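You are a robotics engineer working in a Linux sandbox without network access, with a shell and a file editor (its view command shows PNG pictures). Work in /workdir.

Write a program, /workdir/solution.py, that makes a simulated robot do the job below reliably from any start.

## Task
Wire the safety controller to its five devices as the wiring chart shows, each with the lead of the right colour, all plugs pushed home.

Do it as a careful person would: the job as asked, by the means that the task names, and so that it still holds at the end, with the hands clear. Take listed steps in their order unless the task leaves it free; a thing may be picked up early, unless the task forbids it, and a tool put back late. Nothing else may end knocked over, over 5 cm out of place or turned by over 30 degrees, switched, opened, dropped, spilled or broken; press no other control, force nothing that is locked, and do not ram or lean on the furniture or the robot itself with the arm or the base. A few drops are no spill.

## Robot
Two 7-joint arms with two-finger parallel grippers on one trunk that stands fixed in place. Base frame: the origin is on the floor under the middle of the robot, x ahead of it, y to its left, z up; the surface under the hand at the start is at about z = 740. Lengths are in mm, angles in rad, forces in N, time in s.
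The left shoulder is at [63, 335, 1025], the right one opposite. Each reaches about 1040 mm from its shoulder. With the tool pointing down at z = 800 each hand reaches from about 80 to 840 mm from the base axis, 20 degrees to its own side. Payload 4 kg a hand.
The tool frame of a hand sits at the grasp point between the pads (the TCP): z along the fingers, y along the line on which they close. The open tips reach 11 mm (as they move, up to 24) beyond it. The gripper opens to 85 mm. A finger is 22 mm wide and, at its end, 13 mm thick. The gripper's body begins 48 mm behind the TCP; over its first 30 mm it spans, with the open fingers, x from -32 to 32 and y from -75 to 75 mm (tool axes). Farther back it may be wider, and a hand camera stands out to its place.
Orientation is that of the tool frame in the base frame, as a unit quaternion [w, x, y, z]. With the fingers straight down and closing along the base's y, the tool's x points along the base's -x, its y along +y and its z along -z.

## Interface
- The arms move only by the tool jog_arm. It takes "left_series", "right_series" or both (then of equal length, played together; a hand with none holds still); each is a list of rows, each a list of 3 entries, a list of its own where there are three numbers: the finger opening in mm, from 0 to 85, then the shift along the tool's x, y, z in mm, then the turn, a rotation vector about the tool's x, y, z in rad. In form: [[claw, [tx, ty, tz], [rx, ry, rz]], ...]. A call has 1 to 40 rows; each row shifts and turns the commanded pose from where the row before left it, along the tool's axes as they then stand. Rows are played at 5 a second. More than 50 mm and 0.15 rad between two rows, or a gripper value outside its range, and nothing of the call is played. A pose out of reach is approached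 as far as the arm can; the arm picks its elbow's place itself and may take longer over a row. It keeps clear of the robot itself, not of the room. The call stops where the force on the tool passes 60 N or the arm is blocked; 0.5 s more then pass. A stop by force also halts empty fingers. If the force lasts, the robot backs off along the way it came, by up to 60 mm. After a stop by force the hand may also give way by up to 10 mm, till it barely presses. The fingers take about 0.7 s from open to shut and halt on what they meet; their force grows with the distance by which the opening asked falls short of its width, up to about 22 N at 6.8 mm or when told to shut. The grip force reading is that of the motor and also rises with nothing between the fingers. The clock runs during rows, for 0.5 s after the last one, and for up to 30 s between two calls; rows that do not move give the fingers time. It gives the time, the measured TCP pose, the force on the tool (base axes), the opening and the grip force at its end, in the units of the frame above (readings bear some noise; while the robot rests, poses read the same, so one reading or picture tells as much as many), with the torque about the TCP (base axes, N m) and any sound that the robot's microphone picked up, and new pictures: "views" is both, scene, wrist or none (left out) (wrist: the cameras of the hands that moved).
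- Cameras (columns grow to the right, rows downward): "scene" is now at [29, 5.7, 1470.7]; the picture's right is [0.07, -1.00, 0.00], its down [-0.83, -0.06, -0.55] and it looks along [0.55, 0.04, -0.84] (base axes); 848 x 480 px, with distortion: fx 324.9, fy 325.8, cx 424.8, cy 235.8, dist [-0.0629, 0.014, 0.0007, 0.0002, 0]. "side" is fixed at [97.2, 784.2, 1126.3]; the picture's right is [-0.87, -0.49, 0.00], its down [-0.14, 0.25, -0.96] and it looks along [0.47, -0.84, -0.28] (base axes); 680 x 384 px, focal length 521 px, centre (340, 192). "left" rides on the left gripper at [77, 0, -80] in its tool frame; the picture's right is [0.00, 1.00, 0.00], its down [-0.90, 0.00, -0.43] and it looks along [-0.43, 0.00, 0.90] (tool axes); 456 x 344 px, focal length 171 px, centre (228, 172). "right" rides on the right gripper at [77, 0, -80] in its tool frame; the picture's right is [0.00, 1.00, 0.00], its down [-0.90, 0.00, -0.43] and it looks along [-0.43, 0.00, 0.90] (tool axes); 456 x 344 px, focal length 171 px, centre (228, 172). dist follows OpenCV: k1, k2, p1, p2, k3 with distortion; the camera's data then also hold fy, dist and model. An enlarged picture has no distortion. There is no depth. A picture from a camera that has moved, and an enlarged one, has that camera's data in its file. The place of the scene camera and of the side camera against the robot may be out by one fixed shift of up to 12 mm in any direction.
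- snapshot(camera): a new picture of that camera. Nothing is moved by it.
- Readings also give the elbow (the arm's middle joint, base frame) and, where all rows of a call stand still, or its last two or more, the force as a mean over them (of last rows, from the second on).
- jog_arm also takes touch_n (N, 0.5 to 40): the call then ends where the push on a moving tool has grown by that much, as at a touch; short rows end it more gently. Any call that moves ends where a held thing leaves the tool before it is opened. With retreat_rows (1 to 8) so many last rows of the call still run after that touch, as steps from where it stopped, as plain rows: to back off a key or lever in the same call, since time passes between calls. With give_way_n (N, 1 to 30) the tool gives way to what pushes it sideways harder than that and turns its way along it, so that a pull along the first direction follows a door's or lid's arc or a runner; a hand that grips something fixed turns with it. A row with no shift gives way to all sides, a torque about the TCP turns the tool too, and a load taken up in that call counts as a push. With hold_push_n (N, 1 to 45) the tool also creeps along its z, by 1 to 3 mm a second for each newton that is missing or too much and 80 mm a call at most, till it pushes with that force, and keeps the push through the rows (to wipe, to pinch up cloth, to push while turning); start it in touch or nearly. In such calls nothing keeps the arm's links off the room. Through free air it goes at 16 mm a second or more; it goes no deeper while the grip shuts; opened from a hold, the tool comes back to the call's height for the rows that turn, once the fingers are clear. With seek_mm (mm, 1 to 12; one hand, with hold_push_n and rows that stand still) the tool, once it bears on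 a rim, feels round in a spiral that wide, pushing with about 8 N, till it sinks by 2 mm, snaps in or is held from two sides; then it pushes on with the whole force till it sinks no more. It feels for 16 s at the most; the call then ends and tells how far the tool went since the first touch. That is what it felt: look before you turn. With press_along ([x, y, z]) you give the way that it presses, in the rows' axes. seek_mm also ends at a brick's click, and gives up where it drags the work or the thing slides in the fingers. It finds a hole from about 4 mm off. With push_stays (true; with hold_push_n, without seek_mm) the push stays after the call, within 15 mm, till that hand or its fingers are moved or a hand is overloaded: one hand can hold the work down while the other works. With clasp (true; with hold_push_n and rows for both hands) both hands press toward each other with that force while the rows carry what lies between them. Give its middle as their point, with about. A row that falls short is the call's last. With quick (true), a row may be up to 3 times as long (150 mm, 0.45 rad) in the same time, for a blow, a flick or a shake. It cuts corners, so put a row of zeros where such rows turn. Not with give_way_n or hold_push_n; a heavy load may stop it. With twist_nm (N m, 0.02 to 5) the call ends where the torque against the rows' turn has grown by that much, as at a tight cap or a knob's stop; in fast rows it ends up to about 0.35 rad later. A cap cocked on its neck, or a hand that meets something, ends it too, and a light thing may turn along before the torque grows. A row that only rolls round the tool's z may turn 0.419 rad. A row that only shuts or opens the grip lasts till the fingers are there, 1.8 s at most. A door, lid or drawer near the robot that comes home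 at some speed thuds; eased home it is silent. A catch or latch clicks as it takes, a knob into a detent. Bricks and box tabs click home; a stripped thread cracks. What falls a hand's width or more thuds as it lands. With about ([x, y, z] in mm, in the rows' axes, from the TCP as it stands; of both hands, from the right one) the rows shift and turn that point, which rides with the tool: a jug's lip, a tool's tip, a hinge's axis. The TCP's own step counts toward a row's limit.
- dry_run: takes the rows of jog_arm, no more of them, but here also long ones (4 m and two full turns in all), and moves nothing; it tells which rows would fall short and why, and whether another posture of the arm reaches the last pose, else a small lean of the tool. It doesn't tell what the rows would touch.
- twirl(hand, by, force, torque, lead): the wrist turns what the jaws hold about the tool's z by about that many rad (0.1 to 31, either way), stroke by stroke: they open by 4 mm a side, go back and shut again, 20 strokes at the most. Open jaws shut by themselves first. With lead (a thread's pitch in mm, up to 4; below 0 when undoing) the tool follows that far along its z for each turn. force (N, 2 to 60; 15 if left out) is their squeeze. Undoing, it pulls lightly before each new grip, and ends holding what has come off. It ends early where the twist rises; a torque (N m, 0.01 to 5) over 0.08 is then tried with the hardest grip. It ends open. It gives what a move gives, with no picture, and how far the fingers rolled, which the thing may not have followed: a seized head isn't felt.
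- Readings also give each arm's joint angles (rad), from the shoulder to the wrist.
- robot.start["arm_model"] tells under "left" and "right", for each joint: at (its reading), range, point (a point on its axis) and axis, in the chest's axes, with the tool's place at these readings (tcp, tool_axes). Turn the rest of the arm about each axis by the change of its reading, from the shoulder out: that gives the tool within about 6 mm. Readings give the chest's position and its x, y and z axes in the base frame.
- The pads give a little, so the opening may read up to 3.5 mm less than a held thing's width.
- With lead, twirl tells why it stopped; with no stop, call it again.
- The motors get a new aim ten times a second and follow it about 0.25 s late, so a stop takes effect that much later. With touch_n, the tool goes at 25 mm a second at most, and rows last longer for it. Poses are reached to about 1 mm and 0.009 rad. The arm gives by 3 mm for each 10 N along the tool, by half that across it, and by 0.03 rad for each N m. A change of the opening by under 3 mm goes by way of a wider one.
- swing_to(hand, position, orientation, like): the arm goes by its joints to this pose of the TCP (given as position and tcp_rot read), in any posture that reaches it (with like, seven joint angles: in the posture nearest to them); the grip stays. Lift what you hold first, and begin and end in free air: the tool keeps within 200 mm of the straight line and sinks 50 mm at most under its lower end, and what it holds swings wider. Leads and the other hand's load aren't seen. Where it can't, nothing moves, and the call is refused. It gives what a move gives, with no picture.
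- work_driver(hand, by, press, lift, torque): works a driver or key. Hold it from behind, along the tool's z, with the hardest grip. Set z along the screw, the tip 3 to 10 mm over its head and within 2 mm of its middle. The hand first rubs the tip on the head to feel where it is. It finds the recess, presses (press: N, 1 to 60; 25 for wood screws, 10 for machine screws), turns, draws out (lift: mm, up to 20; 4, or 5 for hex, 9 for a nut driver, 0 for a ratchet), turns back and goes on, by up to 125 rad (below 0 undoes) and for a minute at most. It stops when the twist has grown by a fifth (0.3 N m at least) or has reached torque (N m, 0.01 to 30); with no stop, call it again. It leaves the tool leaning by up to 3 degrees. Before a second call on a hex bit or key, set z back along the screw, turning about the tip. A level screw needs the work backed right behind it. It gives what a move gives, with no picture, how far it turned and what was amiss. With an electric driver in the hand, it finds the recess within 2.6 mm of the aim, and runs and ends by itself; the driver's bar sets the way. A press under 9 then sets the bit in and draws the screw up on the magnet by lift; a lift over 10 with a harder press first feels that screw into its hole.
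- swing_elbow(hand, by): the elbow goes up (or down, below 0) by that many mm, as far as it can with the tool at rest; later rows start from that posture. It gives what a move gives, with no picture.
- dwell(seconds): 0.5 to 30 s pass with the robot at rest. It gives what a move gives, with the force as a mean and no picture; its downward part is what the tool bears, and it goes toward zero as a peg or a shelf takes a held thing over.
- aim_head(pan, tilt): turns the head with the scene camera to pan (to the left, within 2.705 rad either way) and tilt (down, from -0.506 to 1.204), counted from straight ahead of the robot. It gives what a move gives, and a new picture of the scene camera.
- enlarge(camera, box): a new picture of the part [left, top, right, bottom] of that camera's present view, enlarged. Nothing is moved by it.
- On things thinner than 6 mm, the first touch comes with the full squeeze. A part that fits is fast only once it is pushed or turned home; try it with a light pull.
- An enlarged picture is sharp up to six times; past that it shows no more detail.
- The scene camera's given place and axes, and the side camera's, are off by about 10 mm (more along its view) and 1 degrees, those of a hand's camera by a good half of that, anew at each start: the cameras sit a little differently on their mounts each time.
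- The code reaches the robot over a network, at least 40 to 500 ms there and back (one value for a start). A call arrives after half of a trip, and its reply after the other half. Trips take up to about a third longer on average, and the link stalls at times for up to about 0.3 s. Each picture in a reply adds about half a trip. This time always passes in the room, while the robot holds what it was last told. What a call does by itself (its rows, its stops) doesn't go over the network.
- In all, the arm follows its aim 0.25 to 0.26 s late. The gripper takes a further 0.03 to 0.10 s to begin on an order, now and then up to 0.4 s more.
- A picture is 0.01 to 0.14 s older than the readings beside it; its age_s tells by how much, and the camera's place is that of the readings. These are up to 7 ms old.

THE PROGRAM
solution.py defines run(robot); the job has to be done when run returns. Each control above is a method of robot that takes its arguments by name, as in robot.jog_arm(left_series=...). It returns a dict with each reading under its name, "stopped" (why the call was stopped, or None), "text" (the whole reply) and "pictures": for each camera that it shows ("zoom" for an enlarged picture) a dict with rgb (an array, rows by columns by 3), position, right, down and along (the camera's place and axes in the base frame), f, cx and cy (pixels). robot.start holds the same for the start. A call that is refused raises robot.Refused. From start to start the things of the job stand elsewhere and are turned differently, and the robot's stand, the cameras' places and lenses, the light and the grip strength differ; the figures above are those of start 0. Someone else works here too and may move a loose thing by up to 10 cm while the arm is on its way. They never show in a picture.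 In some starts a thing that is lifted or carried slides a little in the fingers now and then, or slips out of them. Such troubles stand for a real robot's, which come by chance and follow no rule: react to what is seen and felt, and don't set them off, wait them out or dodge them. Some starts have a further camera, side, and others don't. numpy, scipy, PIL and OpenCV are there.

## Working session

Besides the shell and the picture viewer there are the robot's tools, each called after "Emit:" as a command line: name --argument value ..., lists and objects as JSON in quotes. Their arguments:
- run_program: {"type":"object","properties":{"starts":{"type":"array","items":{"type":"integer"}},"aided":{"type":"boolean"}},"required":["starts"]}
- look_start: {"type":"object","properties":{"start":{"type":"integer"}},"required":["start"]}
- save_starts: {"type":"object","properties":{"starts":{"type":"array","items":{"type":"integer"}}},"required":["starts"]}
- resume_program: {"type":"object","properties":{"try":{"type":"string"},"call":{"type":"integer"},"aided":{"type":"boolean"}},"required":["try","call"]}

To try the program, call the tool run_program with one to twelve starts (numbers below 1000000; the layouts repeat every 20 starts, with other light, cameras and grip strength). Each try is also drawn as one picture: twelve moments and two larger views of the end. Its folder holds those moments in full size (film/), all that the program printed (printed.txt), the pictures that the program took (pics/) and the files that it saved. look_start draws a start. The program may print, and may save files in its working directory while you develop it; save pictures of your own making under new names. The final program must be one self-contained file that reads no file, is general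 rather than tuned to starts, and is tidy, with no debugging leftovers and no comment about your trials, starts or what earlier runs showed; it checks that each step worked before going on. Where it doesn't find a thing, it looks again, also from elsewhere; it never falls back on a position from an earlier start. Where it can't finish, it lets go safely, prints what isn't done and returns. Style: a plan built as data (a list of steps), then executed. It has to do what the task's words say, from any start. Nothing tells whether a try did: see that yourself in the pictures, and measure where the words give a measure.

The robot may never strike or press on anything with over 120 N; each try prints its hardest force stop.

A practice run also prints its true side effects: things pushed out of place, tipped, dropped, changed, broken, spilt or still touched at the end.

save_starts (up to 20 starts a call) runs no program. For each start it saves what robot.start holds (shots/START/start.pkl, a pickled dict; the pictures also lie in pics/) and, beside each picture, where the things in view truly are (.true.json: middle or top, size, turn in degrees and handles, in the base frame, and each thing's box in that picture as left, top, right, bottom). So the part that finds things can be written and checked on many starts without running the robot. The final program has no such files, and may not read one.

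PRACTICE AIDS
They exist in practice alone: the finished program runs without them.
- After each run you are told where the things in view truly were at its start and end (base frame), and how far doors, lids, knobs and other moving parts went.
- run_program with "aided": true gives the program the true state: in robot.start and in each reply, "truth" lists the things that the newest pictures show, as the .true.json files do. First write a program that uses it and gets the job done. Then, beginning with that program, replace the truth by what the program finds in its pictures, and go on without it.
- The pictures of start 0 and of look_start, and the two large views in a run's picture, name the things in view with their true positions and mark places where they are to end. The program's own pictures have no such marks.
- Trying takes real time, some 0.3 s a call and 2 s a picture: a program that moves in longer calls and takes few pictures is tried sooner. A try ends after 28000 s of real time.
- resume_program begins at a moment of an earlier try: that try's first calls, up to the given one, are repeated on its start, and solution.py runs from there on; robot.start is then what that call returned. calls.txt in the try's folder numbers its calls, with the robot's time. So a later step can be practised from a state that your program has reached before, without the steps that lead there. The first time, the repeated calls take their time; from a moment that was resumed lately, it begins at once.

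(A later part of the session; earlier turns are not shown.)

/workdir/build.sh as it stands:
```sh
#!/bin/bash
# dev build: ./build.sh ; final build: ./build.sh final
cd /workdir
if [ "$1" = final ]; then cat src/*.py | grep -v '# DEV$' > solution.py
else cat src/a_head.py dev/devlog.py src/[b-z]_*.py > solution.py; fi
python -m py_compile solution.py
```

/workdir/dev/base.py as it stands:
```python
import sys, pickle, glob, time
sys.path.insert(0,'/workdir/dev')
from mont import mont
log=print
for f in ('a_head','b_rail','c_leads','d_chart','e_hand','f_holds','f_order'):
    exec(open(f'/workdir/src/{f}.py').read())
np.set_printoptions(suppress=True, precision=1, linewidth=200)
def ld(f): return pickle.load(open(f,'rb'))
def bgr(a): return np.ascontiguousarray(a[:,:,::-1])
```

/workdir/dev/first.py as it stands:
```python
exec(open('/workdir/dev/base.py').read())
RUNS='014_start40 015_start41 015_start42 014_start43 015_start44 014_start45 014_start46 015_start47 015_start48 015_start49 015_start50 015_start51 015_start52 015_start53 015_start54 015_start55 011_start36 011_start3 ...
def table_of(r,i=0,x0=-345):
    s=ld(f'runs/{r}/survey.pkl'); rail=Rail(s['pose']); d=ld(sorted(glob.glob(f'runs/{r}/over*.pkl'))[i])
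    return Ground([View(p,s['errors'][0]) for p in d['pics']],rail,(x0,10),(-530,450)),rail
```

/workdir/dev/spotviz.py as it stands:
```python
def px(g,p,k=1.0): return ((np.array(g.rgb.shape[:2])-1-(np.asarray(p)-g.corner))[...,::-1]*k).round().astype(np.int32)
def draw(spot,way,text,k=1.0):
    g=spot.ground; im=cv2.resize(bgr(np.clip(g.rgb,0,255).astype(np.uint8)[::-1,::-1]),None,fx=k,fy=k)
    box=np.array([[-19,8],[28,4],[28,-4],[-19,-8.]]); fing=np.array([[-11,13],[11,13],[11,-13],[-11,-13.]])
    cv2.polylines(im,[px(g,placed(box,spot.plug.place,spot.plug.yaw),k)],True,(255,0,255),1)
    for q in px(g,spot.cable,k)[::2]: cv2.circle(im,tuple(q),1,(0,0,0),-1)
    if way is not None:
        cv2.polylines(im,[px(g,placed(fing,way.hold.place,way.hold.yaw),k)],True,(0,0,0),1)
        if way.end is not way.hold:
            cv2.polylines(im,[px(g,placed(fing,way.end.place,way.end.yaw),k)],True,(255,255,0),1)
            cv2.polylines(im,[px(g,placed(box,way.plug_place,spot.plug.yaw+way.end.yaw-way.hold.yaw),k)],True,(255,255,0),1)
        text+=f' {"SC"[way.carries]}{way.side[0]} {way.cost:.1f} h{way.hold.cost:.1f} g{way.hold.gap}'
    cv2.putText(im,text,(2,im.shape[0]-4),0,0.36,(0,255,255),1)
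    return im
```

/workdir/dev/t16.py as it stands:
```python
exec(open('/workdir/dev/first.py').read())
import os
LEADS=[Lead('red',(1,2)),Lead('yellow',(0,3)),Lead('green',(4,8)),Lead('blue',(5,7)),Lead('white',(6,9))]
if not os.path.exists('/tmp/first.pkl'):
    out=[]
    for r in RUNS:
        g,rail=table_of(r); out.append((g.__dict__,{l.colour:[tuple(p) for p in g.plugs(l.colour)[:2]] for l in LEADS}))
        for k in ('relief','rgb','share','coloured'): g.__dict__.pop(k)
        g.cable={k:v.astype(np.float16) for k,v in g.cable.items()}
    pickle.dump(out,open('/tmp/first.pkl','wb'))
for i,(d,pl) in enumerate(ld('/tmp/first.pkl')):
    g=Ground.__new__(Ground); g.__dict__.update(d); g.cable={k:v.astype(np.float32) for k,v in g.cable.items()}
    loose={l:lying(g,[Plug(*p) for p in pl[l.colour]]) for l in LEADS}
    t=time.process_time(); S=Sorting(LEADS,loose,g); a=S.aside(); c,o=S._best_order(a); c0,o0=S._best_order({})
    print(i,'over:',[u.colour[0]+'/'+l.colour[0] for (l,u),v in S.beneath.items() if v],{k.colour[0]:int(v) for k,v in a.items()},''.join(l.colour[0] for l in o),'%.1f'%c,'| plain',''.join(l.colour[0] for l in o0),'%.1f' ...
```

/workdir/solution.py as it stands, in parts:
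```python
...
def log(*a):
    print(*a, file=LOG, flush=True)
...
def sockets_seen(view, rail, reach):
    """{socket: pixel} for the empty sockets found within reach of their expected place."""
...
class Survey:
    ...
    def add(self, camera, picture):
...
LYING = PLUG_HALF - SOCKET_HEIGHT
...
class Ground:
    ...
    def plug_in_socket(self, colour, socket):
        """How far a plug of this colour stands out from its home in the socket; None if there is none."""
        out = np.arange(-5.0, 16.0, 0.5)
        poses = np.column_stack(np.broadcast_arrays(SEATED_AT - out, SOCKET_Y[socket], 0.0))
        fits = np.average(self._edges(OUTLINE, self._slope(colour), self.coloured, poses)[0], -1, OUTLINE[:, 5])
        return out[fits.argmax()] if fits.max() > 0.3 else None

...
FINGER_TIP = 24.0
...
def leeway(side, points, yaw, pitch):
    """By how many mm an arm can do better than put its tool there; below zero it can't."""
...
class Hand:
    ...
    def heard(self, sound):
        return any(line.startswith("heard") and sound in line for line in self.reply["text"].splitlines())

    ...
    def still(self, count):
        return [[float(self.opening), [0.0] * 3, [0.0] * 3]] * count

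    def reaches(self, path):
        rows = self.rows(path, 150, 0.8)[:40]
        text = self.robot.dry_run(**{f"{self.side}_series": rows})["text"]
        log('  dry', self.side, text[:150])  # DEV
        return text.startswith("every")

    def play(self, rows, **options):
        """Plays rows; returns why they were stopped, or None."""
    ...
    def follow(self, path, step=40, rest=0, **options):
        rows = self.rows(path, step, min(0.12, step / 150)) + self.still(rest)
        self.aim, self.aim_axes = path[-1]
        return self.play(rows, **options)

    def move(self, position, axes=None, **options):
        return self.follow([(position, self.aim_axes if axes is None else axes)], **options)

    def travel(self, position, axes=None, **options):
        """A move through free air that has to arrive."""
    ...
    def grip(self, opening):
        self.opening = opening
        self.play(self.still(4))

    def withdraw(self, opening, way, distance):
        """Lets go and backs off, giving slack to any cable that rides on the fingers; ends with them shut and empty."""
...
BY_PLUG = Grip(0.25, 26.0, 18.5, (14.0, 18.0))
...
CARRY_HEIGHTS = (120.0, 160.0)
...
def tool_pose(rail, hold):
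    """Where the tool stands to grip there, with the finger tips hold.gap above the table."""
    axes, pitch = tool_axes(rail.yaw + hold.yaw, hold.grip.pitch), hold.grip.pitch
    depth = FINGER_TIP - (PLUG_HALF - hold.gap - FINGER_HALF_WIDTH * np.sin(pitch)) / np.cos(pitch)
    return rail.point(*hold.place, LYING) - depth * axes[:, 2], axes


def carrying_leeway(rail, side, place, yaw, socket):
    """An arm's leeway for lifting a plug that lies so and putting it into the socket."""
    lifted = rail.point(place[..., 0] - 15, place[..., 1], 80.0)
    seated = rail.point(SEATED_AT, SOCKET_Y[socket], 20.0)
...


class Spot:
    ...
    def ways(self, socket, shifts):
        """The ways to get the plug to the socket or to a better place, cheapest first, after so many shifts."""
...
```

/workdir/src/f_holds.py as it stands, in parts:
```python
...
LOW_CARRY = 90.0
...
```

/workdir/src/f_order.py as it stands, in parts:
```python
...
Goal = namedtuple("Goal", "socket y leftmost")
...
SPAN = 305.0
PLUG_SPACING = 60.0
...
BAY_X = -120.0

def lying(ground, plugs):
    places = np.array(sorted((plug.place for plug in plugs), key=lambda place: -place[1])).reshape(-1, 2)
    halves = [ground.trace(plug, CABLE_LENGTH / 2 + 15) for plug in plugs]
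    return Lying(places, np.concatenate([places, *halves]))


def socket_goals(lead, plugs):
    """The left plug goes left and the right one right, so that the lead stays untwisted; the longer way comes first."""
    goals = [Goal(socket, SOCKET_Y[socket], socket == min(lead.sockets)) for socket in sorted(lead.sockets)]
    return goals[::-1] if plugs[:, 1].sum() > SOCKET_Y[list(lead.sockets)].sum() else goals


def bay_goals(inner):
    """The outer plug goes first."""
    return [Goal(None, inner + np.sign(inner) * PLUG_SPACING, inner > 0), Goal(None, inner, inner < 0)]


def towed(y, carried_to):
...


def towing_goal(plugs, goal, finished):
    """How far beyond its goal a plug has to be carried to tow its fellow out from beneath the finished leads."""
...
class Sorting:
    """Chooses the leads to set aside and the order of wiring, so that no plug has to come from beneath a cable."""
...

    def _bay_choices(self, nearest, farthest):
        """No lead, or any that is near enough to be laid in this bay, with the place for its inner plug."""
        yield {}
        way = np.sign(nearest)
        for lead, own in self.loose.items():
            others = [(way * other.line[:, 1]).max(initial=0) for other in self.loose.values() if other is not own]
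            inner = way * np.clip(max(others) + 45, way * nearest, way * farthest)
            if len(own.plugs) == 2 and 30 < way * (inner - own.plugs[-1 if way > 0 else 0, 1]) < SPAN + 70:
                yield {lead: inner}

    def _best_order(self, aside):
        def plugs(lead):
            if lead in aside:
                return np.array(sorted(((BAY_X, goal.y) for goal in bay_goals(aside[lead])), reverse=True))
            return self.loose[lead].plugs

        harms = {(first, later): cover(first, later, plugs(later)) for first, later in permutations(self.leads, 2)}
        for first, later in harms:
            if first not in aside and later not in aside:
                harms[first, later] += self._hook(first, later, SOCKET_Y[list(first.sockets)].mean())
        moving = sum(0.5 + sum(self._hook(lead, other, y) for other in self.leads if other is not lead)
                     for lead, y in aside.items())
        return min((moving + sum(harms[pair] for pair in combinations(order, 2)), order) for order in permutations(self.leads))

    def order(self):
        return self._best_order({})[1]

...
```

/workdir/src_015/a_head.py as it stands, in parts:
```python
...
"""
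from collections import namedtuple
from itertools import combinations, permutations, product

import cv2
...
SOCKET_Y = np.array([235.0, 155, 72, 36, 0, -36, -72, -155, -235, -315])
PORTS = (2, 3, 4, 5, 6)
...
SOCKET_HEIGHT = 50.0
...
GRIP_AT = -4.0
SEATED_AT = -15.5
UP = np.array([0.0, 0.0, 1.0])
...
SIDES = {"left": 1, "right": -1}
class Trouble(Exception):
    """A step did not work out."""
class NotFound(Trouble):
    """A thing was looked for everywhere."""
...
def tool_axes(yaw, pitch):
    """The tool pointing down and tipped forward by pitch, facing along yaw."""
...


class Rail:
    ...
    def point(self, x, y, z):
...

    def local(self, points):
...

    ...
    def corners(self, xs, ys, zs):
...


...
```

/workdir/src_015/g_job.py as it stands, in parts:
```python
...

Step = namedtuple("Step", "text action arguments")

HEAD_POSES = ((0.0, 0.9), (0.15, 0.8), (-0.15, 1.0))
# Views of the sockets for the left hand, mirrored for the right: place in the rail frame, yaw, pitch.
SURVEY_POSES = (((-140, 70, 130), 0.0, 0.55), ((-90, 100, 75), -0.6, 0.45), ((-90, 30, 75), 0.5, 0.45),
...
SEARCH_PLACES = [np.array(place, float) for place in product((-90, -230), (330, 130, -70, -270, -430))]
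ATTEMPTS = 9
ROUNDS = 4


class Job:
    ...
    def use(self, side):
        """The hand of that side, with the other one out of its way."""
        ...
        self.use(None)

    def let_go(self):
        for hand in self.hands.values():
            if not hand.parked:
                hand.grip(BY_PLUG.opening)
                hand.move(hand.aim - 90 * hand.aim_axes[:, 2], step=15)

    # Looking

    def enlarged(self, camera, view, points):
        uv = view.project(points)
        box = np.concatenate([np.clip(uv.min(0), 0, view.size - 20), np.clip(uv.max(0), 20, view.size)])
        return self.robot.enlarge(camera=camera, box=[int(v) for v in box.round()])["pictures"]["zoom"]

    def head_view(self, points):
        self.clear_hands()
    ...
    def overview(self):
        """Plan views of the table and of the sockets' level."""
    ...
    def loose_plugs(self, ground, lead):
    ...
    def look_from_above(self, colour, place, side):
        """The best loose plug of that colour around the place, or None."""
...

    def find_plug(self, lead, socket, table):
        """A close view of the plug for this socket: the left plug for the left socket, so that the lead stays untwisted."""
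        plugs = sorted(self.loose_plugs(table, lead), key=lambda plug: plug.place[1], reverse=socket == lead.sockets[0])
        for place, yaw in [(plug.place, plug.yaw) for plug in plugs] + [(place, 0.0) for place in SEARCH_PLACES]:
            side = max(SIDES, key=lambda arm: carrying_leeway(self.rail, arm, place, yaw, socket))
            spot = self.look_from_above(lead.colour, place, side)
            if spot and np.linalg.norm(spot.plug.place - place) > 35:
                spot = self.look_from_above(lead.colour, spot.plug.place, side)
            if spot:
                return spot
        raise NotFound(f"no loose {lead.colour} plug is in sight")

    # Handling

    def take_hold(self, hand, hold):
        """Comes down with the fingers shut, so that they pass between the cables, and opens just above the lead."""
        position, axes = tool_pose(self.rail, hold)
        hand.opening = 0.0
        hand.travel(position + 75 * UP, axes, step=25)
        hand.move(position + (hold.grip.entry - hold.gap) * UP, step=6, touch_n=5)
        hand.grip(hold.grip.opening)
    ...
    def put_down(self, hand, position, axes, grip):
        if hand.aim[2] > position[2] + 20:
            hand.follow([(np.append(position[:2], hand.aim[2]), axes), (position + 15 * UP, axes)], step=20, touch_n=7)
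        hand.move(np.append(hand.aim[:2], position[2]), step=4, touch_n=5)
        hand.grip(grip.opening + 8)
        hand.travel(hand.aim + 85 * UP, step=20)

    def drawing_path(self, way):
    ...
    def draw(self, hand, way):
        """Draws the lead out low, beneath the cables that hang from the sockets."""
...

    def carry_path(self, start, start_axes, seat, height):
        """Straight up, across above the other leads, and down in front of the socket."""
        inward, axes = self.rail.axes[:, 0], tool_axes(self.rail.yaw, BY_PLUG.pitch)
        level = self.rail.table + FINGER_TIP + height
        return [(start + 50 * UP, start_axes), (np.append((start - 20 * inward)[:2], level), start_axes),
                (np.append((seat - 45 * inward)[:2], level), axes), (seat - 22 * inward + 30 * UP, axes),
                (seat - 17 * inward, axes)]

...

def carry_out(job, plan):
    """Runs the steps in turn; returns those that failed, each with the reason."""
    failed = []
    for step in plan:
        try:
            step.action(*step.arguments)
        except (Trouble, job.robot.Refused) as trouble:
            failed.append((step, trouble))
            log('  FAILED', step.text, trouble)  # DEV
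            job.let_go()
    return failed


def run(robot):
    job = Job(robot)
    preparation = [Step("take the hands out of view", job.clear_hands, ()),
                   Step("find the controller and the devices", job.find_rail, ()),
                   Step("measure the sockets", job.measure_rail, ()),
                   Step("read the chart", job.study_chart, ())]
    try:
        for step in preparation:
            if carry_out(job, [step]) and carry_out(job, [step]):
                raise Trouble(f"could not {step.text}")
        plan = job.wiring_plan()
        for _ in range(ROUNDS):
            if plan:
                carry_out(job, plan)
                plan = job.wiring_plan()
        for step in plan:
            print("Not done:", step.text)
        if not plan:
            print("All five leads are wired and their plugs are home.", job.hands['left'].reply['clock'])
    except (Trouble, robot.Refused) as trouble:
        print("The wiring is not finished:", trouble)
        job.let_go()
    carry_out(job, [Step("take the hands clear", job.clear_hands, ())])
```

View /workdir/v/b.png

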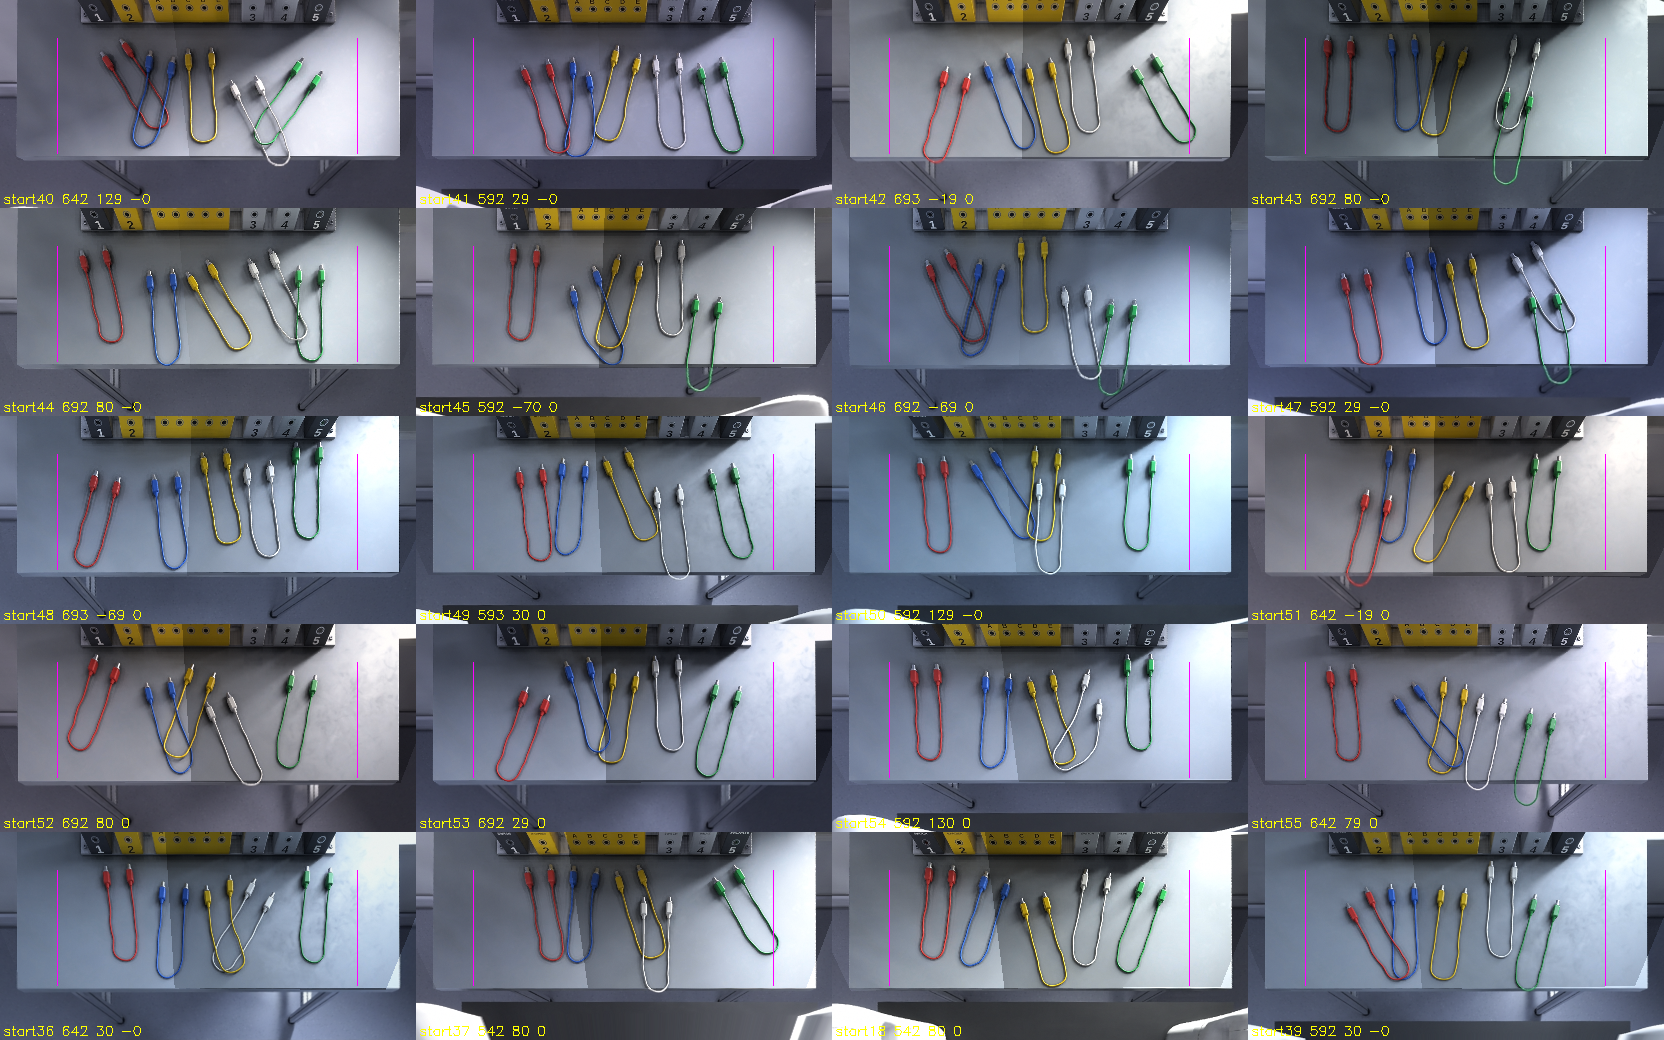

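```bash
cd /workdir; python - <<'E'
import re
s=open('src/f_order.py').read()
old=s[s.index('    def _bay_choices'):s.index('    def _best_order')]
new='''    def _bay_choices(self, nearest, farthest):
        """No lead, or any that belongs on this side and can be laid in this bay, with the place for its inner plug."""
        yield {}
        way = np.sign(nearest)
        for lead, own in self.loose.items():
            others = [other for other in self.loose.values() if other is not own]
            plugs, lines = (np.concatenate(part)[:, 1] for part in zip(*others))
            inner = way * np.clip((way * lines).max(initial=0) + 45, way * nearest, way * farthest)
            if len(own.plugs) < 2 or way * SOCKET_Y[list(lead.sockets)].sum() < 0 or (way * (inner - plugs) < 50).any():
                continue
            fellow = own.plugs[-1 if way > 0 else 0, 1]
            landing = towed(fellow, inner + way * PLUG_SPACING)
            if way * (inner - fellow) > 30 and (abs(landing - fellow) < 20 or (np.abs(plugs - landing) > 45).all()):
                yield {lead: inner}

'''
s=s.replace(old,new).replace("moving = sum(0.5 + sum","moving = sum(1.0 + sum")
open('src/f_order.py','w').write(s)
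E
python dev/t16.py
```

```text
0 over: ['b/r', 'w/g', 'g/w'] {'g': -395} wbryg 3.9 | plain wbryg 5.7 0.1s
1 over: ['b/r', 'w/y', 'r/b'] {'w': -395} brygw 3.0 | plain wbryg 4.8 0.1s
2 over: [] {'w': -430} brygw 2.3 | plain wbryg 4.1 0.1s
3 over: ['w/g'] {'w': -395} brygw 2.4 | plain brygw 3.4 0.1s
4 over: ['g/w'] {'g': -395} wbryg 3.5 | plain brygw 3.7 0.1s
5 over: ['b/y', 'y/b'] {'w': -395} brygw 5.2 | plain brywg 6.4 0.1s
6 over: ['b/r', 'r/b'] {'w': -395} brygw 2.5 | plain wbryg 3.3 0.1s
7 over: ['g/w'] {'b': -395} rygbw 2.5 | plain brygw 3.2 0.1s
8 over: [] {'w': -395} brygw 2.9 | plain brygw 4.4 0.1s
9 over: [] {'w': -417} brygw 2.1 | plain brygw 3.5 0.1s
10 over: ['w/y', 'y/b', 'w/b'] {'w': -395} ybgrw 3.8 | plain wybgr 5.8 0.1s
11 over: ['r/b'] {'r': 310, 'w': -395} brygw 3.6 | plain rygwb 5.6 0.2s
12 over: ['b/y', 'y/b'] {'w': -395} brygw 4.6 | plain wbryg 5.9 0.2s
13 over: ['b/y'] {'w': -395} brygw 2.4 | plain brygw 4.0 0.1s
14 over: ['w/y'] {'w': -395} brygw 2.6 | plain wbryg 4.4 0.1s
15 over: ['b/y', 'y/b'] {'w': -395} brygw 4.8 | plain wbryg 5.6 0.1s
16 over: ['y/w'] {'r': 310} ywbgr 4.5 | plain rywbg 4.5 0.1s
17 over: ['w/y'] {'w': -430} brygw 2.9 | plain wbryg 4.9 0.1s
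18 over: [] {} wbryg 3.4 | plain wbryg 3.4 0.1s
19 over: ['r/b'] {'w': -395} brygw 2.6 | plain brygw 4.0 0.1s
```

```bash
cd /workdir; python - <<'E'
s=open('src/f_order.py').read()
old=s[s.index('            inner = way * np.clip'):s.index('    def _best_order')]
new='''            inner = max((way * plugs).max(initial=0) + 60, min((way * lines).max(initial=0) + 45, way * farthest), way * nearest)
            if len(own.plugs) < 2 or way * SOCKET_Y[list(lead.sockets)].sum() < 0 or inner > way * farthest:
                continue
            fellow = own.plugs[-1 if way > 0 else 0, 1]
            landing = towed(fellow, way * (inner + PLUG_SPACING))
            in_the_way = abs(landing - fellow) > 20 and (way * (plugs - landing) > -30) & (way * (plugs - landing) < 45)
            if 30 < inner - way * fellow < SPAN + 90 and not np.any(in_the_way):
                yield {lead: way * inner}

'''
s=s.replace(old,new)
open('src/f_order.py','w').write(s)
E
python dev/t16.py
```

```text
0 over: ['b/r', 'w/g', 'g/w'] {'g': -395} wbryg 3.9 | plain wbryg 5.7 0.1s
1 over: ['b/r', 'w/y', 'r/b'] {'w': -395} brygw 3.0 | plain wbryg 4.8 0.1s
2 over: [] {'w': -430} brygw 2.3 | plain wbryg 4.1 0.1s
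3 over: ['w/g'] {'w': -395} brygw 2.4 | plain brygw 3.4 0.1s
4 over: ['g/w'] {'g': -395} wbryg 3.5 | plain brygw 3.7 0.1s
5 over: ['b/y', 'y/b'] {'w': -395} brygw 5.2 | plain brywg 6.4 0.1s
6 over: ['b/r', 'r/b'] {'w': -395} brygw 2.5 | plain wbryg 3.3 0.1s
7 over: ['g/w'] {} brygw 3.2 | plain brygw 3.2 0.1s
8 over: [] {'w': -395} brygw 2.9 | plain brygw 4.4 0.1s
9 over: [] {'w': -417} brygw 2.1 | plain brygw 3.5 0.1s
10 over: ['w/y', 'y/b', 'w/b'] {'w': -395} ybgrw 3.8 | plain wybgr 5.8 0.1s
11 over: ['r/b'] {'r': 310, 'w': -395} brygw 3.6 | plain rygwb 5.6 0.1s
12 over: ['b/y', 'y/b'] {'w': -395} brygw 4.6 | plain wbryg 5.9 0.1s
13 over: ['b/y'] {'w': -395} brygw 2.4 | plain brygw 4.0 0.1s
14 over: ['w/y'] {'w': -395} brygw 2.6 | plain wbryg 4.4 0.1s
15 over: ['b/y', 'y/b'] {'w': -395} brygw 4.8 | plain wbryg 5.6 0.1s
16 over: ['y/w'] {'w': -412} brygw 3.4 | plain rywbg 4.5 0.1s
17 over: ['w/y'] {'w': -430} brygw 2.9 | plain wbryg 4.9 0.1s
18 over: [] {'w': -415} brygw 2.1 | plain wbryg 3.4 0.1s
19 over: ['r/b'] {'w': -395} brygw 2.6 | plain brygw 4.0 0.1s
```

```bash
cd /workdir; python - <<'E'
s=open('src/g_job.py').read()
def rep(a,b,new):
    global s
    i=s.index(a); j=s.index(b,i) if b else len(s)
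    s=s[:i]+new+s[j:]
s=s.replace("ATTEMPTS = 9\n","ATTEMPTS = 9\nSORTING_ATTEMPTS = 4\nWITHDRAWAL = 115.0\n")
rep("    def let_go(self):","    # Looking",'''    def let_go(self):
        for hand in self.hands.values():
            if not hand.parked:
                with suppress(Trouble, self.robot.Refused):
                    hand.withdraw(BY_PLUG.opening, -hand.aim_axes[:, 2], WITHDRAWAL)

''')
rep("    def find_plug(","    # Handling",'''    def find_plug(self, lead, goal, plugs):
        """A close view of the plug for this goal, going by the overview's plugs first."""
        plugs = sorted(plugs, key=lambda plug: plug.place[1], reverse=goal.leftmost)
        for place, yaw in [(plug.place, plug.yaw) for plug in plugs] + [(place, 0.0) for place in SEARCH_PLACES]:
            side = max(SIDES, key=lambda arm: carrying_leeway(self.rail, arm, place, yaw, goal))
            spot = self.look_from_above(lead.colour, place, side)
            if spot and np.linalg.norm(spot.plug.place - place) > 35:
                spot = self.look_from_above(lead.colour, spot.plug.place, side)
            if spot:
                return spot
        raise NotFound(f"no loose {lead.colour} plug is in sight")

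''')
s=s.replace('''        hand.grip(grip.opening + 8)
        hand.travel(hand.aim + 85 * UP, step=20)
''','''        hand.withdraw(grip.opening + 8, UP, WITHDRAWAL)
''')
rep("    def carry_path(","def carry_out",'''    def seat(self, socket, plug_in_tool=np.array([0, 0, 20.0])):
        """The tool's pose when the plug that it holds is home."""
        axes = tool_axes(self.rail.yaw, BY_PLUG.pitch)
        return self.rail.point(SEATED_AT + GRIP_AT, SOCKET_Y[socket], 0.0) - axes @ plug_in_tool, axes

    def destination(self, way, goal, **held):
        if goal.socket is None:
            return tool_pose(self.rail, way.hold._replace(place=np.array([BAY_X, goal.y]), yaw=0.0))
        return self.seat(goal.socket, **held)

    def carry_path(self, way, route, end, axes):
        """Up and towards the rail, so that no cable goes taut, across above the other leads, and down before the end."""
        rail = self.rail
        start, start_axes = tool_pose(rail, way.end)
        (x, y, _), (end_x, end_y, _) = rail.local(start), rail.local(end)
        level = route.height + FINGER_TIP - SOCKET_HEIGHT
        return ([(start + 50 * UP, start_axes),
                 (rail.point(max(x - 20, min(x + 90, -105)), y + np.clip(end_y - y, -35, 35), level), start_axes)]
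                + [(rail.point(end_x - 45, stop, level), axes) for stop in (*route.detour, end_y)]
                + [(end - 22 * rail.axes[:, 0] + 30 * UP, axes)])

    def carry(self, hand, way, path):
        """Takes the plug along the path; where its lead catches, the plug is laid back."""
        stopped = hand.follow(path, step=20, touch_n=4)
        if hand.width < BY_PLUG.widths[0] - 3:
            raise Trouble("the plug slipped out of the fingers")
        if stopped:
            self.put_down(hand, *tool_pose(self.rail, way.end), BY_PLUG)
            raise Trouble("the lead caught on something")

    def push_home(self, hand):
        """Pushes till the plug snaps in, and on to its stop. With no snap it draws back for a second go."""
        start, inward = hand.aim, self.rail.axes[:, 0]
        along = (hand.aim_axes.T @ inward).tolist()
        for _ in range(2):
            hand.play(hand.still(2), hold_push_n=16, seek_mm=5, press_along=along)
            snapped = hand.heard("snap")
            log('  depth', self.rail.local(hand.position) - self.rail.local(start), snapped)  # DEV
            if snapped:
                hand.play(hand.still(4), hold_push_n=22, press_along=along)
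            hand.aim, hand.aim_axes = hand.position, hand.axes
            if snapped:
                return True
            hand.move(start + ((hand.aim - start) @ inward - 12) * inward, step=4)
        return False

    def finish_plug(self, hand, colour, socket, spare_pose):
        """Pushes the plug home and leaves it there, or else lays it down at the spare pose."""
        if not self.push_home(hand):
            self.seated.pop(socket, None)
            hand.move(hand.aim - 25 * self.rail.axes[:, 0], step=8)
            hand.move(hand.aim + 60 * UP, step=15, touch_n=7)
            self.put_down(hand, *spare_pose, BY_PLUG)
            raise Trouble("the plug did not snap in")
        self.seated[socket] = colour
        hand.withdraw(22.0, -hand.aim_axes[:, 2], WITHDRAWAL)

    def deliver(self, hand, way, route, colour, goal):
        """Takes the plug that the hand has just gripped to its goal."""
        held = hand.axes.T @ (self.rail.point(*way.hold.place, LYING) - hand.position) * [1, 0, 1]
        end, axes = self.destination(way, goal, plug_in_tool=held)
        self.draw(hand, way)
        self.carry(hand, way, self.carry_path(way, route, end, axes))
        if goal.socket is None:
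            self.put_down(hand, end, axes, BY_PLUG)
        elif hand.move(end - 17 * self.rail.axes[:, 0], step=6, rest=1, touch_n=8):
            hand.move(end - 45 * self.rail.axes[:, 0] + 60 * UP, step=12, touch_n=7)
            self.put_down(hand, *tool_pose(self.rail, way.end), BY_PLUG)
            raise Trouble("something is in the way at the socket")
        else:
            self.finish_plug(hand, colour, goal.socket, tool_pose(self.rail, way.end))

    def press_home(self, colour, socket, out):
        """Grips a plug that stands out of its socket and pushes it the rest of the way."""
        seat, axes = self.seat(socket)
        hand = self.use(max(SIDES, key=lambda arm: leeway(arm, seat, self.rail.yaw, BY_PLUG.pitch)))
        position = seat - max(out, 0.0) * self.rail.axes[:, 0]
        hand.opening = 22.0
        hand.travel(position - 110 * axes[:, 2], axes)
        hand.move(position, step=8, touch_n=5)
        hand.grip(0.0)
        if not BY_PLUG.widths[0] < hand.width < BY_PLUG.widths[1]:
            raise Trouble(f"the fingers closed to {hand.width} mm")
        log('  pressed', colour, socket, out)  # DEV
        spare = self.rail.point(-130.0, SOCKET_Y[socket], FINGER_TIP + 3 - SOCKET_HEIGHT)
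        self.finish_plug(hand, colour, socket, (spare, axes))
        self.pressed.add(socket)

    def routes(self, spot, lead, goal, plugs):
        """The routes for carrying the plug, the best first."""
        begun = goal.socket is None or any(k in self.seated for k in lead.sockets)
        heights = [LOW_CARRY] if spot.threaded else [CARRY_HEIGHTS[begun], LOW_CARRY]
        finished = [other for other in self.leads if all(k in self.seated for k in other.sockets)]
        beyond = None if begun or len(plugs) < 2 else towing_goal(places_from_left(plugs), goal, finished)
        return [Route(*route) for route in product([()] if beyond is None else [(beyond,), ()], heights)]

    def best_way(self, spot, goal, routes, shifts):
        """The cheapest way that the arm can really go, and the route for carrying the plug."""
        for way in spot.ways(goal, shifts)[:10]:
            hand, (start, axes) = self.use(way.side), tool_pose(self.rail, way.hold)
            path = [(start + 75 * UP, axes), (start, axes)] + self.drawing_path(way)
            if not way.carries and hand.reaches(path):
                return way, None
            for route in routes if way.carries else ():
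                end = self.destination(way, goal)
                if hand.reaches(path + self.carry_path(way, route, *end) + [end]):
                    return way, route
        raise Trouble(f"the {spot.plug.colour} plug is out of reach")

    def bring(self, lead, goal, attempts):
        """Takes one plug of the lead to its goal, after shifting it to a better place where need be."""
        shifts, spot, way, plugs = 0, None, None, []
        for _ in range(attempts):
            try:
                if spot is None:
                    table, sockets = self.overview()
                    out = None if goal.socket is None else sockets.plug_in_socket(lead.colour, goal.socket)
                    if out is not None:
                        return self.press_home(lead.colour, goal.socket, out)
                    plugs = self.loose_plugs(table, lead)
                    spot = self.find_plug(lead, goal, plugs)
                way, route = self.best_way(spot, goal, self.routes(spot, lead, goal, plugs), shifts)
                log('==', lead.colour, goal.socket, spot.plug.place.round(), '%.2f' % spot.plug.yaw, 'Carry' if way.carries else 'Shift', way.side[0], '%.1f' % way.cost, 'plug' if way.hold.grip is BY_PLUG else 'cable%d' % np.linalg.norm(way.hold.place - spot.plug.place), way.hold.gap, ('h%d' % route.height + ''.join(' via%d' % v for v in route.detour)) if route else '', (way.end.place - way.hold.place, '%.2f' % (way.end.yaw - way.hold.yaw)) if way.end is not way.hold else '')  # DEV
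                hand = self.use(way.side)
                self.take_hold(hand, way.hold)
                if way.carries:
                    return self.deliver(hand, way, route, lead.colour, goal)
                shifts += 1
                self.draw(hand, way)
                spot, way = self.look_from_above(lead.colour, (way.plug_place + spot.plug.place) / 2, way.side), None
            except NotFound:
                raise
            except Trouble as trouble:
                log('  trouble', trouble)  # DEV
                print(lead.colour, goal.socket, str(trouble)[:50])  # DEV
                if way:
                    self.failures[lead.colour].append(way.hold.place)
                spot = way = None
                self.let_go()
                if goal.socket in self.seated:
                    return None
        raise Trouble("the plug could not be brought there")

    # Planning

    def sorting(self, table):
        return Sorting(self.leads, {lead: lying(table, self.loose_plugs(table, lead)) for lead in self.leads}, table)

    def sorting_plan(self):
        """The steps that move leads away from where the others will come to hang."""
        aside = self.sorting(self.overview()[0]).aside()
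        log('order aside', {lead.colour: int(y) for lead, y in aside.items()})  # DEV
        return [Step(f"lay the {lead.colour} lead aside", self.bring, (lead, goal, SORTING_ATTEMPTS))
                for lead, inner in aside.items() for goal in bay_goals(inner)]

    def wiring_plan(self):
        """The steps that are still needed, going by a fresh look at the sockets and the table."""
        table, sockets = self.overview()
        faces = self.head_view(self.rail.corners([0], [-350, 270], [-50, 50]))
        empty = sockets_seen(faces, self.rail, 3)
        plan = []
        for lead in self.leads:
            for socket in lead.sockets:
                out = sockets.plug_in_socket(lead.colour, socket)
                log('  check', lead.colour, socket, out, socket in empty) if self.seated else None  # DEV
                if socket in empty:
                    self.seated.pop(socket, None)
                    self.pressed.discard(socket)
                elif socket in self.seated and out is not None and out > (5.0 if socket in self.pressed else 2.6):
                    plan.append(Step(f"press the {lead.colour} plug home", self.press_home, (lead.colour, socket, out)))
        sorting = self.sorting(table)
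        for lead in sorting.order():
            for goal in socket_goals(lead, sorting.loose[lead].plugs):
                if goal.socket not in self.seated:
                    where = "controller" if goal.socket in PORTS else "device"
                    plan.append(Step(f"plug the {lead.colour} lead into its {where}", self.bring, (lead, goal, ATTEMPTS)))
        log('order', [s.text.split()[2][0] + str(getattr(s.arguments[1], 'socket', '!')) for s in plan])  # DEV
        return plan


''')
s=s.replace('''        plan = job.wiring_plan()
        for _ in range(ROUNDS):''','''        carry_out(job, job.sorting_plan())
        plan = job.wiring_plan()
        for _ in range(ROUNDS):''')
s=s.replace('''            print("All five leads are wired and their plugs are home.", job.hands['left'].reply['clock'])
''','''            print("All five leads are wired and their plugs are home.")
            print(max(hand.reply['clock'] for hand in job.hands.values()))  # DEV
''')
s=s.replace('''Step = namedtuple("Step", "text action arguments")
''','''Step = namedtuple("Step", "text action arguments")
# How a plug is carried: by way of which places along the rail, and how high above the table.
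Route = namedtuple("Route", "detour height")
''')
open('src/g_job.py','w').write(s)

s=open('src/a_head.py').read()
s=s.replace("from collections import namedtuple\n","from collections import namedtuple\nfrom contextlib import suppress\n")
open('src/a_head.py','w').write(s)
s=open('src/f_order.py').read()
s=s.replace('''def lying(ground, plugs):
    places = np.array(sorted((plug.place for plug in plugs), key=lambda place: -place[1])).reshape(-1, 2)
''','''def places_from_left(plugs):
    return np.array(sorted((plug.place for plug in plugs), key=lambda place: -place[1])).reshape(-1, 2)


def lying(ground, plugs):
    places = places_from_left(plugs)
''').replace("socket == min(lead.sockets))","bool(socket == min(lead.sockets)))").replace("inner > 0), Goal(None, inner, inner < 0)]","bool(inner > 0)), Goal(None, inner, bool(inner < 0))]")
open('src/f_order.py','w').write(s)
E
./build.sh; python -m pyflakes solution.py; cat dev/nv.py | head -40
```

```text
# usage: nv.py RUN:n,n,n ... (near numbers; a-b ranges) -> v/a.png
exec(open('/workdir/dev/base.py').read()); exec(open('/workdir/dev/spotviz.py').read())
import os
SOCK=dict(white=(6, 9), red=(1, 2), blue=(5, 7), green=(4, 8), yellow=(0, 3))
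def spot_of(r,n):
    s=ld(f'runs/{r}/survey.pkl'); rail=Rail(s['pose']); d=ld(f'runs/{r}/near{n:03d}.pkl')
    v=View(d['pic'],s['errors'][CAMERAS.index(d['side'])]); g=Ground([v],rail,d['xs'],d['ys'])
    ps=[p for p in g.plugs(d['colour'],d['place'],140.) if p.score>0.4 and p.place[0]<-10]
    if not ps: return g,None,d
    p=max(ps,key=lambda p:p.score-np.linalg.norm(p.place-d['place'])/120)
    return g,Spot(g,p,rail,d['seated'],d['failures']),d
if __name__=='__main__':
  ims=[]; T=[]; SH=int(os.environ.get('SH',0))
  for a in sys.argv[1:]:
    r,sel=a.split(':'); ns=[]
    for x in sel.split(','):
        lo,*hi=x.split('-'); ns+=list(range(int(lo),int(hi[0] if hi else lo)+1))
    for n in ns:
        if not os.path.exists(f'runs/{r}/near{n:03d}.pkl'): continue
        g,spot,d=spot_of(r,n)
        if spot is None: ims.append(bgr(np.clip(g.rgb,0,255).astype(np.uint8)[::-1,::-1])); continue
        k=d.get('socket',[k for k in SOCK[d['colour']] if k not in d['seated']][0])
        t=time.process_time(); ways=spot.ways(k,SH); T.append(time.process_time()-t)
        ims.append(draw(spot,min(ways,key=lambda w:w.cost) if ways else None,f'{r[9:]}/{n}',1.3))
  mont(ims,'v/a.png',4); print(np.round(T,1))
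python3.13: No module named pyflakes
```

```bash
cd /workdir; sed -i 's/ways=spot.ways(k,SH)/ways=spot.ways(Goal(k,SOCKET_Y[k],True),SH)/' dev/nv.py
```

```text
(no output)
```

Emit:
run_program --starts '[62,71,65]'

```text
start 62: the program ran to its end; ended at 758 s after 274 calls; force stops 0; side effects: none; picture: runs/020_start62/film.png
truly, at the start (base frame, mm): red lead middle [421.0, 196.0, 743.0]; red plug middle [550.0, 189.0, 748.0], turned -107.0 degrees; red plug middle [533.0, 131.0, 748.0], turned -107.0 degrees; yellow lead middle [442.0, -91.0, 743.0]; yellow plug middle [557.0, -32.0, 748.0], turned -76.0 degrees; yellow plug middle [572.0, -90.0, 748.0], turned -76.0 degrees; green lead middle [464.0, -404.0, 743.0]; green plug middle [555.0, -312.0, 748.0], turned -58.0 degrees; green plug middle [587.0, -363.0, 748.0], turned -58.0 degrees; blue lead middle [456.0, 2.0, 743.0]; blue plug middle [563.0, 75.0, 748.0], turned -69.0 degrees; blue plug middle [585.0, 19.0, 748.0], turned -69.0 degrees; white lead middle [499.0, -177.0, 743.0]; white plug middle [621.0, -131.0, 748.0], turned -83.0 degrees; white plug middle [628.0, -191.0, 748.0], turned -83.0 degrees
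truly, at the end (base frame, mm): red lead middle [554.0, 98.0, 765.0]; red plug middle [677.0, 135.0, 791.0], turned -90.0 degrees; red plug middle [677.0, 52.0, 790.0], turned -90.0 degrees; yellow lead middle [561.0, 117.0, 770.0]; yellow plug middle [677.0, 215.0, 791.0], turned -90.0 degrees; yellow plug middle [677.0, 16.0, 790.0], turned -90.0 degrees; green lead middle [567.0, -136.0, 770.0]; green plug middle [677.0, -20.0, 791.0], turned -90.0 degrees; green plug middle [677.0, -255.0, 790.0], turned -90.0 degrees; blue lead middle [556.0, -114.0, 765.0]; blue plug middle [677.0, -56.0, 791.0], turned -90.0 degrees; blue plug middle [677.0, -175.0, 790.0], turned -90.0 degrees; white lead middle [568.0, -212.0, 770.0]; white plug middle [677.0, -92.0, 791.0], turned -90.0 degrees; white plug middle [677.0, -335.0, 791.0], turned -90.0 degrees
All five leads are wired and their plugs are home.
756.1

start 71: the program ran to its end; ended at 965 s after 369 calls; force stops 0; side effects: none; picture: runs/020_start71/film.png
truly, at the start (base frame, mm): red lead middle [352.0, 179.0, 743.0]; red plug middle [481.0, 176.0, 748.0], turned -105.0 degrees; red plug middle [467.0, 117.0, 748.0], turned -105.0 degrees; yellow lead middle [406.0, -8.0, 743.0]; yellow plug middle [531.0, -39.0, 748.0], turned -117.0 degrees; yellow plug middle [504.0, -93.0, 748.0], turned -117.0 degrees; green lead middle [445.0, -281.0, 743.0]; green plug middle [573.0, -263.0, 748.0], turned -95.0 degrees; green plug middle [567.0, -322.0, 748.0], turned -95.0 degrees; blue lead middle [465.0, 101.0, 743.0]; blue plug middle [594.0, 113.0, 748.0], turned -98.0 degrees; blue plug middle [586.0, 54.0, 748.0], turned -98.0 degrees; white lead middle [387.0, -187.0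, 743.0]; white plug middle [509.0, -145.0, 748.0], turned -84.0 degrees; white plug middle [515.0, -205.0, 748.0], turned -84.0 degrees
truly, at the end (base frame, mm): red lead middle [504.0, 92.0, 767.0]; red plug middle [627.0, 135.0, 791.0], turned -90.0 degrees; red plug middle [627.0, 52.0, 791.0], turned -90.0 degrees; yellow lead middle [512.0, 117.0, 766.0]; yellow plug middle [627.0, 215.0, 791.0], turned -90.0 degrees; yellow plug middle [627.0, 16.0, 790.0], turned -90.0 degrees; green lead middle [516.0, -136.0, 771.0]; green plug middle [627.0, -20.0, 791.0], turned -90.0 degrees; green plug middle [627.0, -255.0, 790.0], turned -90.0 degrees; blue lead middle [505.0, -115.0, 765.0]; blue plug middle [626.0, -56.0, 791.0], turned -90.0 degrees; blue plug middle [627.0, -175.0, 790.0], turned -90.0 degrees; white lead middle [535.0, -212.0, 774.0]; white plug middle [627.0, -335.0, 790.0], turned -90.0 degrees; white plug middle [627.0, -92.0, 791.0], turned -90.0 degrees
All five leads are wired and their plugs are home.
963.9

start 65: the program ran to its end; ended at 873 s after 317 calls; force stops 0; side effects: none; picture: runs/020_start65/film.png
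truly, at the start (base frame, mm): red lead middle [400.0, 156.0, 743.0]; red plug middle [529.0, 176.0, 748.0], turned -94.0 degrees; red plug middle [524.0, 117.0, 748.0], turned -94.0 degrees; yellow lead middle [371.0, -86.0, 744.0]; yellow plug middle [502.0, -89.0, 748.0], turned -106.0 degrees; yellow plug middle [485.0, -147.0, 748.0], turned -101.0 degrees; green lead middle [269.0, -308.0, 742.0]; green plug middle [398.0, -292.0, 748.0], turned -96.0 degrees; green plug middle [391.0, -352.0, 748.0], turned -96.0 degrees; blue lead middle [330.0, -54.0, 743.0]; blue plug middle [421.0, 20.0, 748.0], turned -79.0 degrees; blue plug middle [472.0, -39.0, 748.0], turned -70.0 degrees; white lead middle [411.0, -229.0, 743.0]; white plug middle [537.0, -197.0, 748.0], turned -89.0 degrees; white plug middle [538.0, -257.0, 748.0], turned -89.0 degrees; wiring chart middle [756.0, -110.0, 913.0], turned -90.0 degrees
truly, at the end (base frame, mm): red lead middle [454.0, 47.0, 765.0]; red plug middle [577.0, 85.0, 791.0], turned -90.0 degrees; red plug middle [577.0, 3.0, 790.0], turned -92.0 degrees; yellow lead middle [460.0, 67.0, 770.0]; yellow plug middle [577.0, 165.0, 791.0], turned -90.0 degrees; yellow plug middle [576.0, -33.0, 790.0], turned -93.0 degrees; green lead middle [467.0, -187.0, 770.0]; green plug middle [577.0, -70.0, 791.0], turned -90.0 degrees; green plug middle [577.0, -305.0, 791.0], turned -90.0 degrees; blue lead middle [455.0, -159.0, 764.0]; blue plug middle [577.0, -105.0, 790.0], turned -92.0 degrees; blue plug middle [577.0, -224.0, 790.0], turned -92.0 degrees; white lead middle [469.0, -263.0, 769.0]; white plug middle [577.0, -142.0, 791.0], turned -90.0 degrees; white plug middle [577.0, -385.0, 791.0], turned -90.0 degrees
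white None the fingers closed to 0.0 mm
All five leads are wired and their plugs are home.
870.8
```

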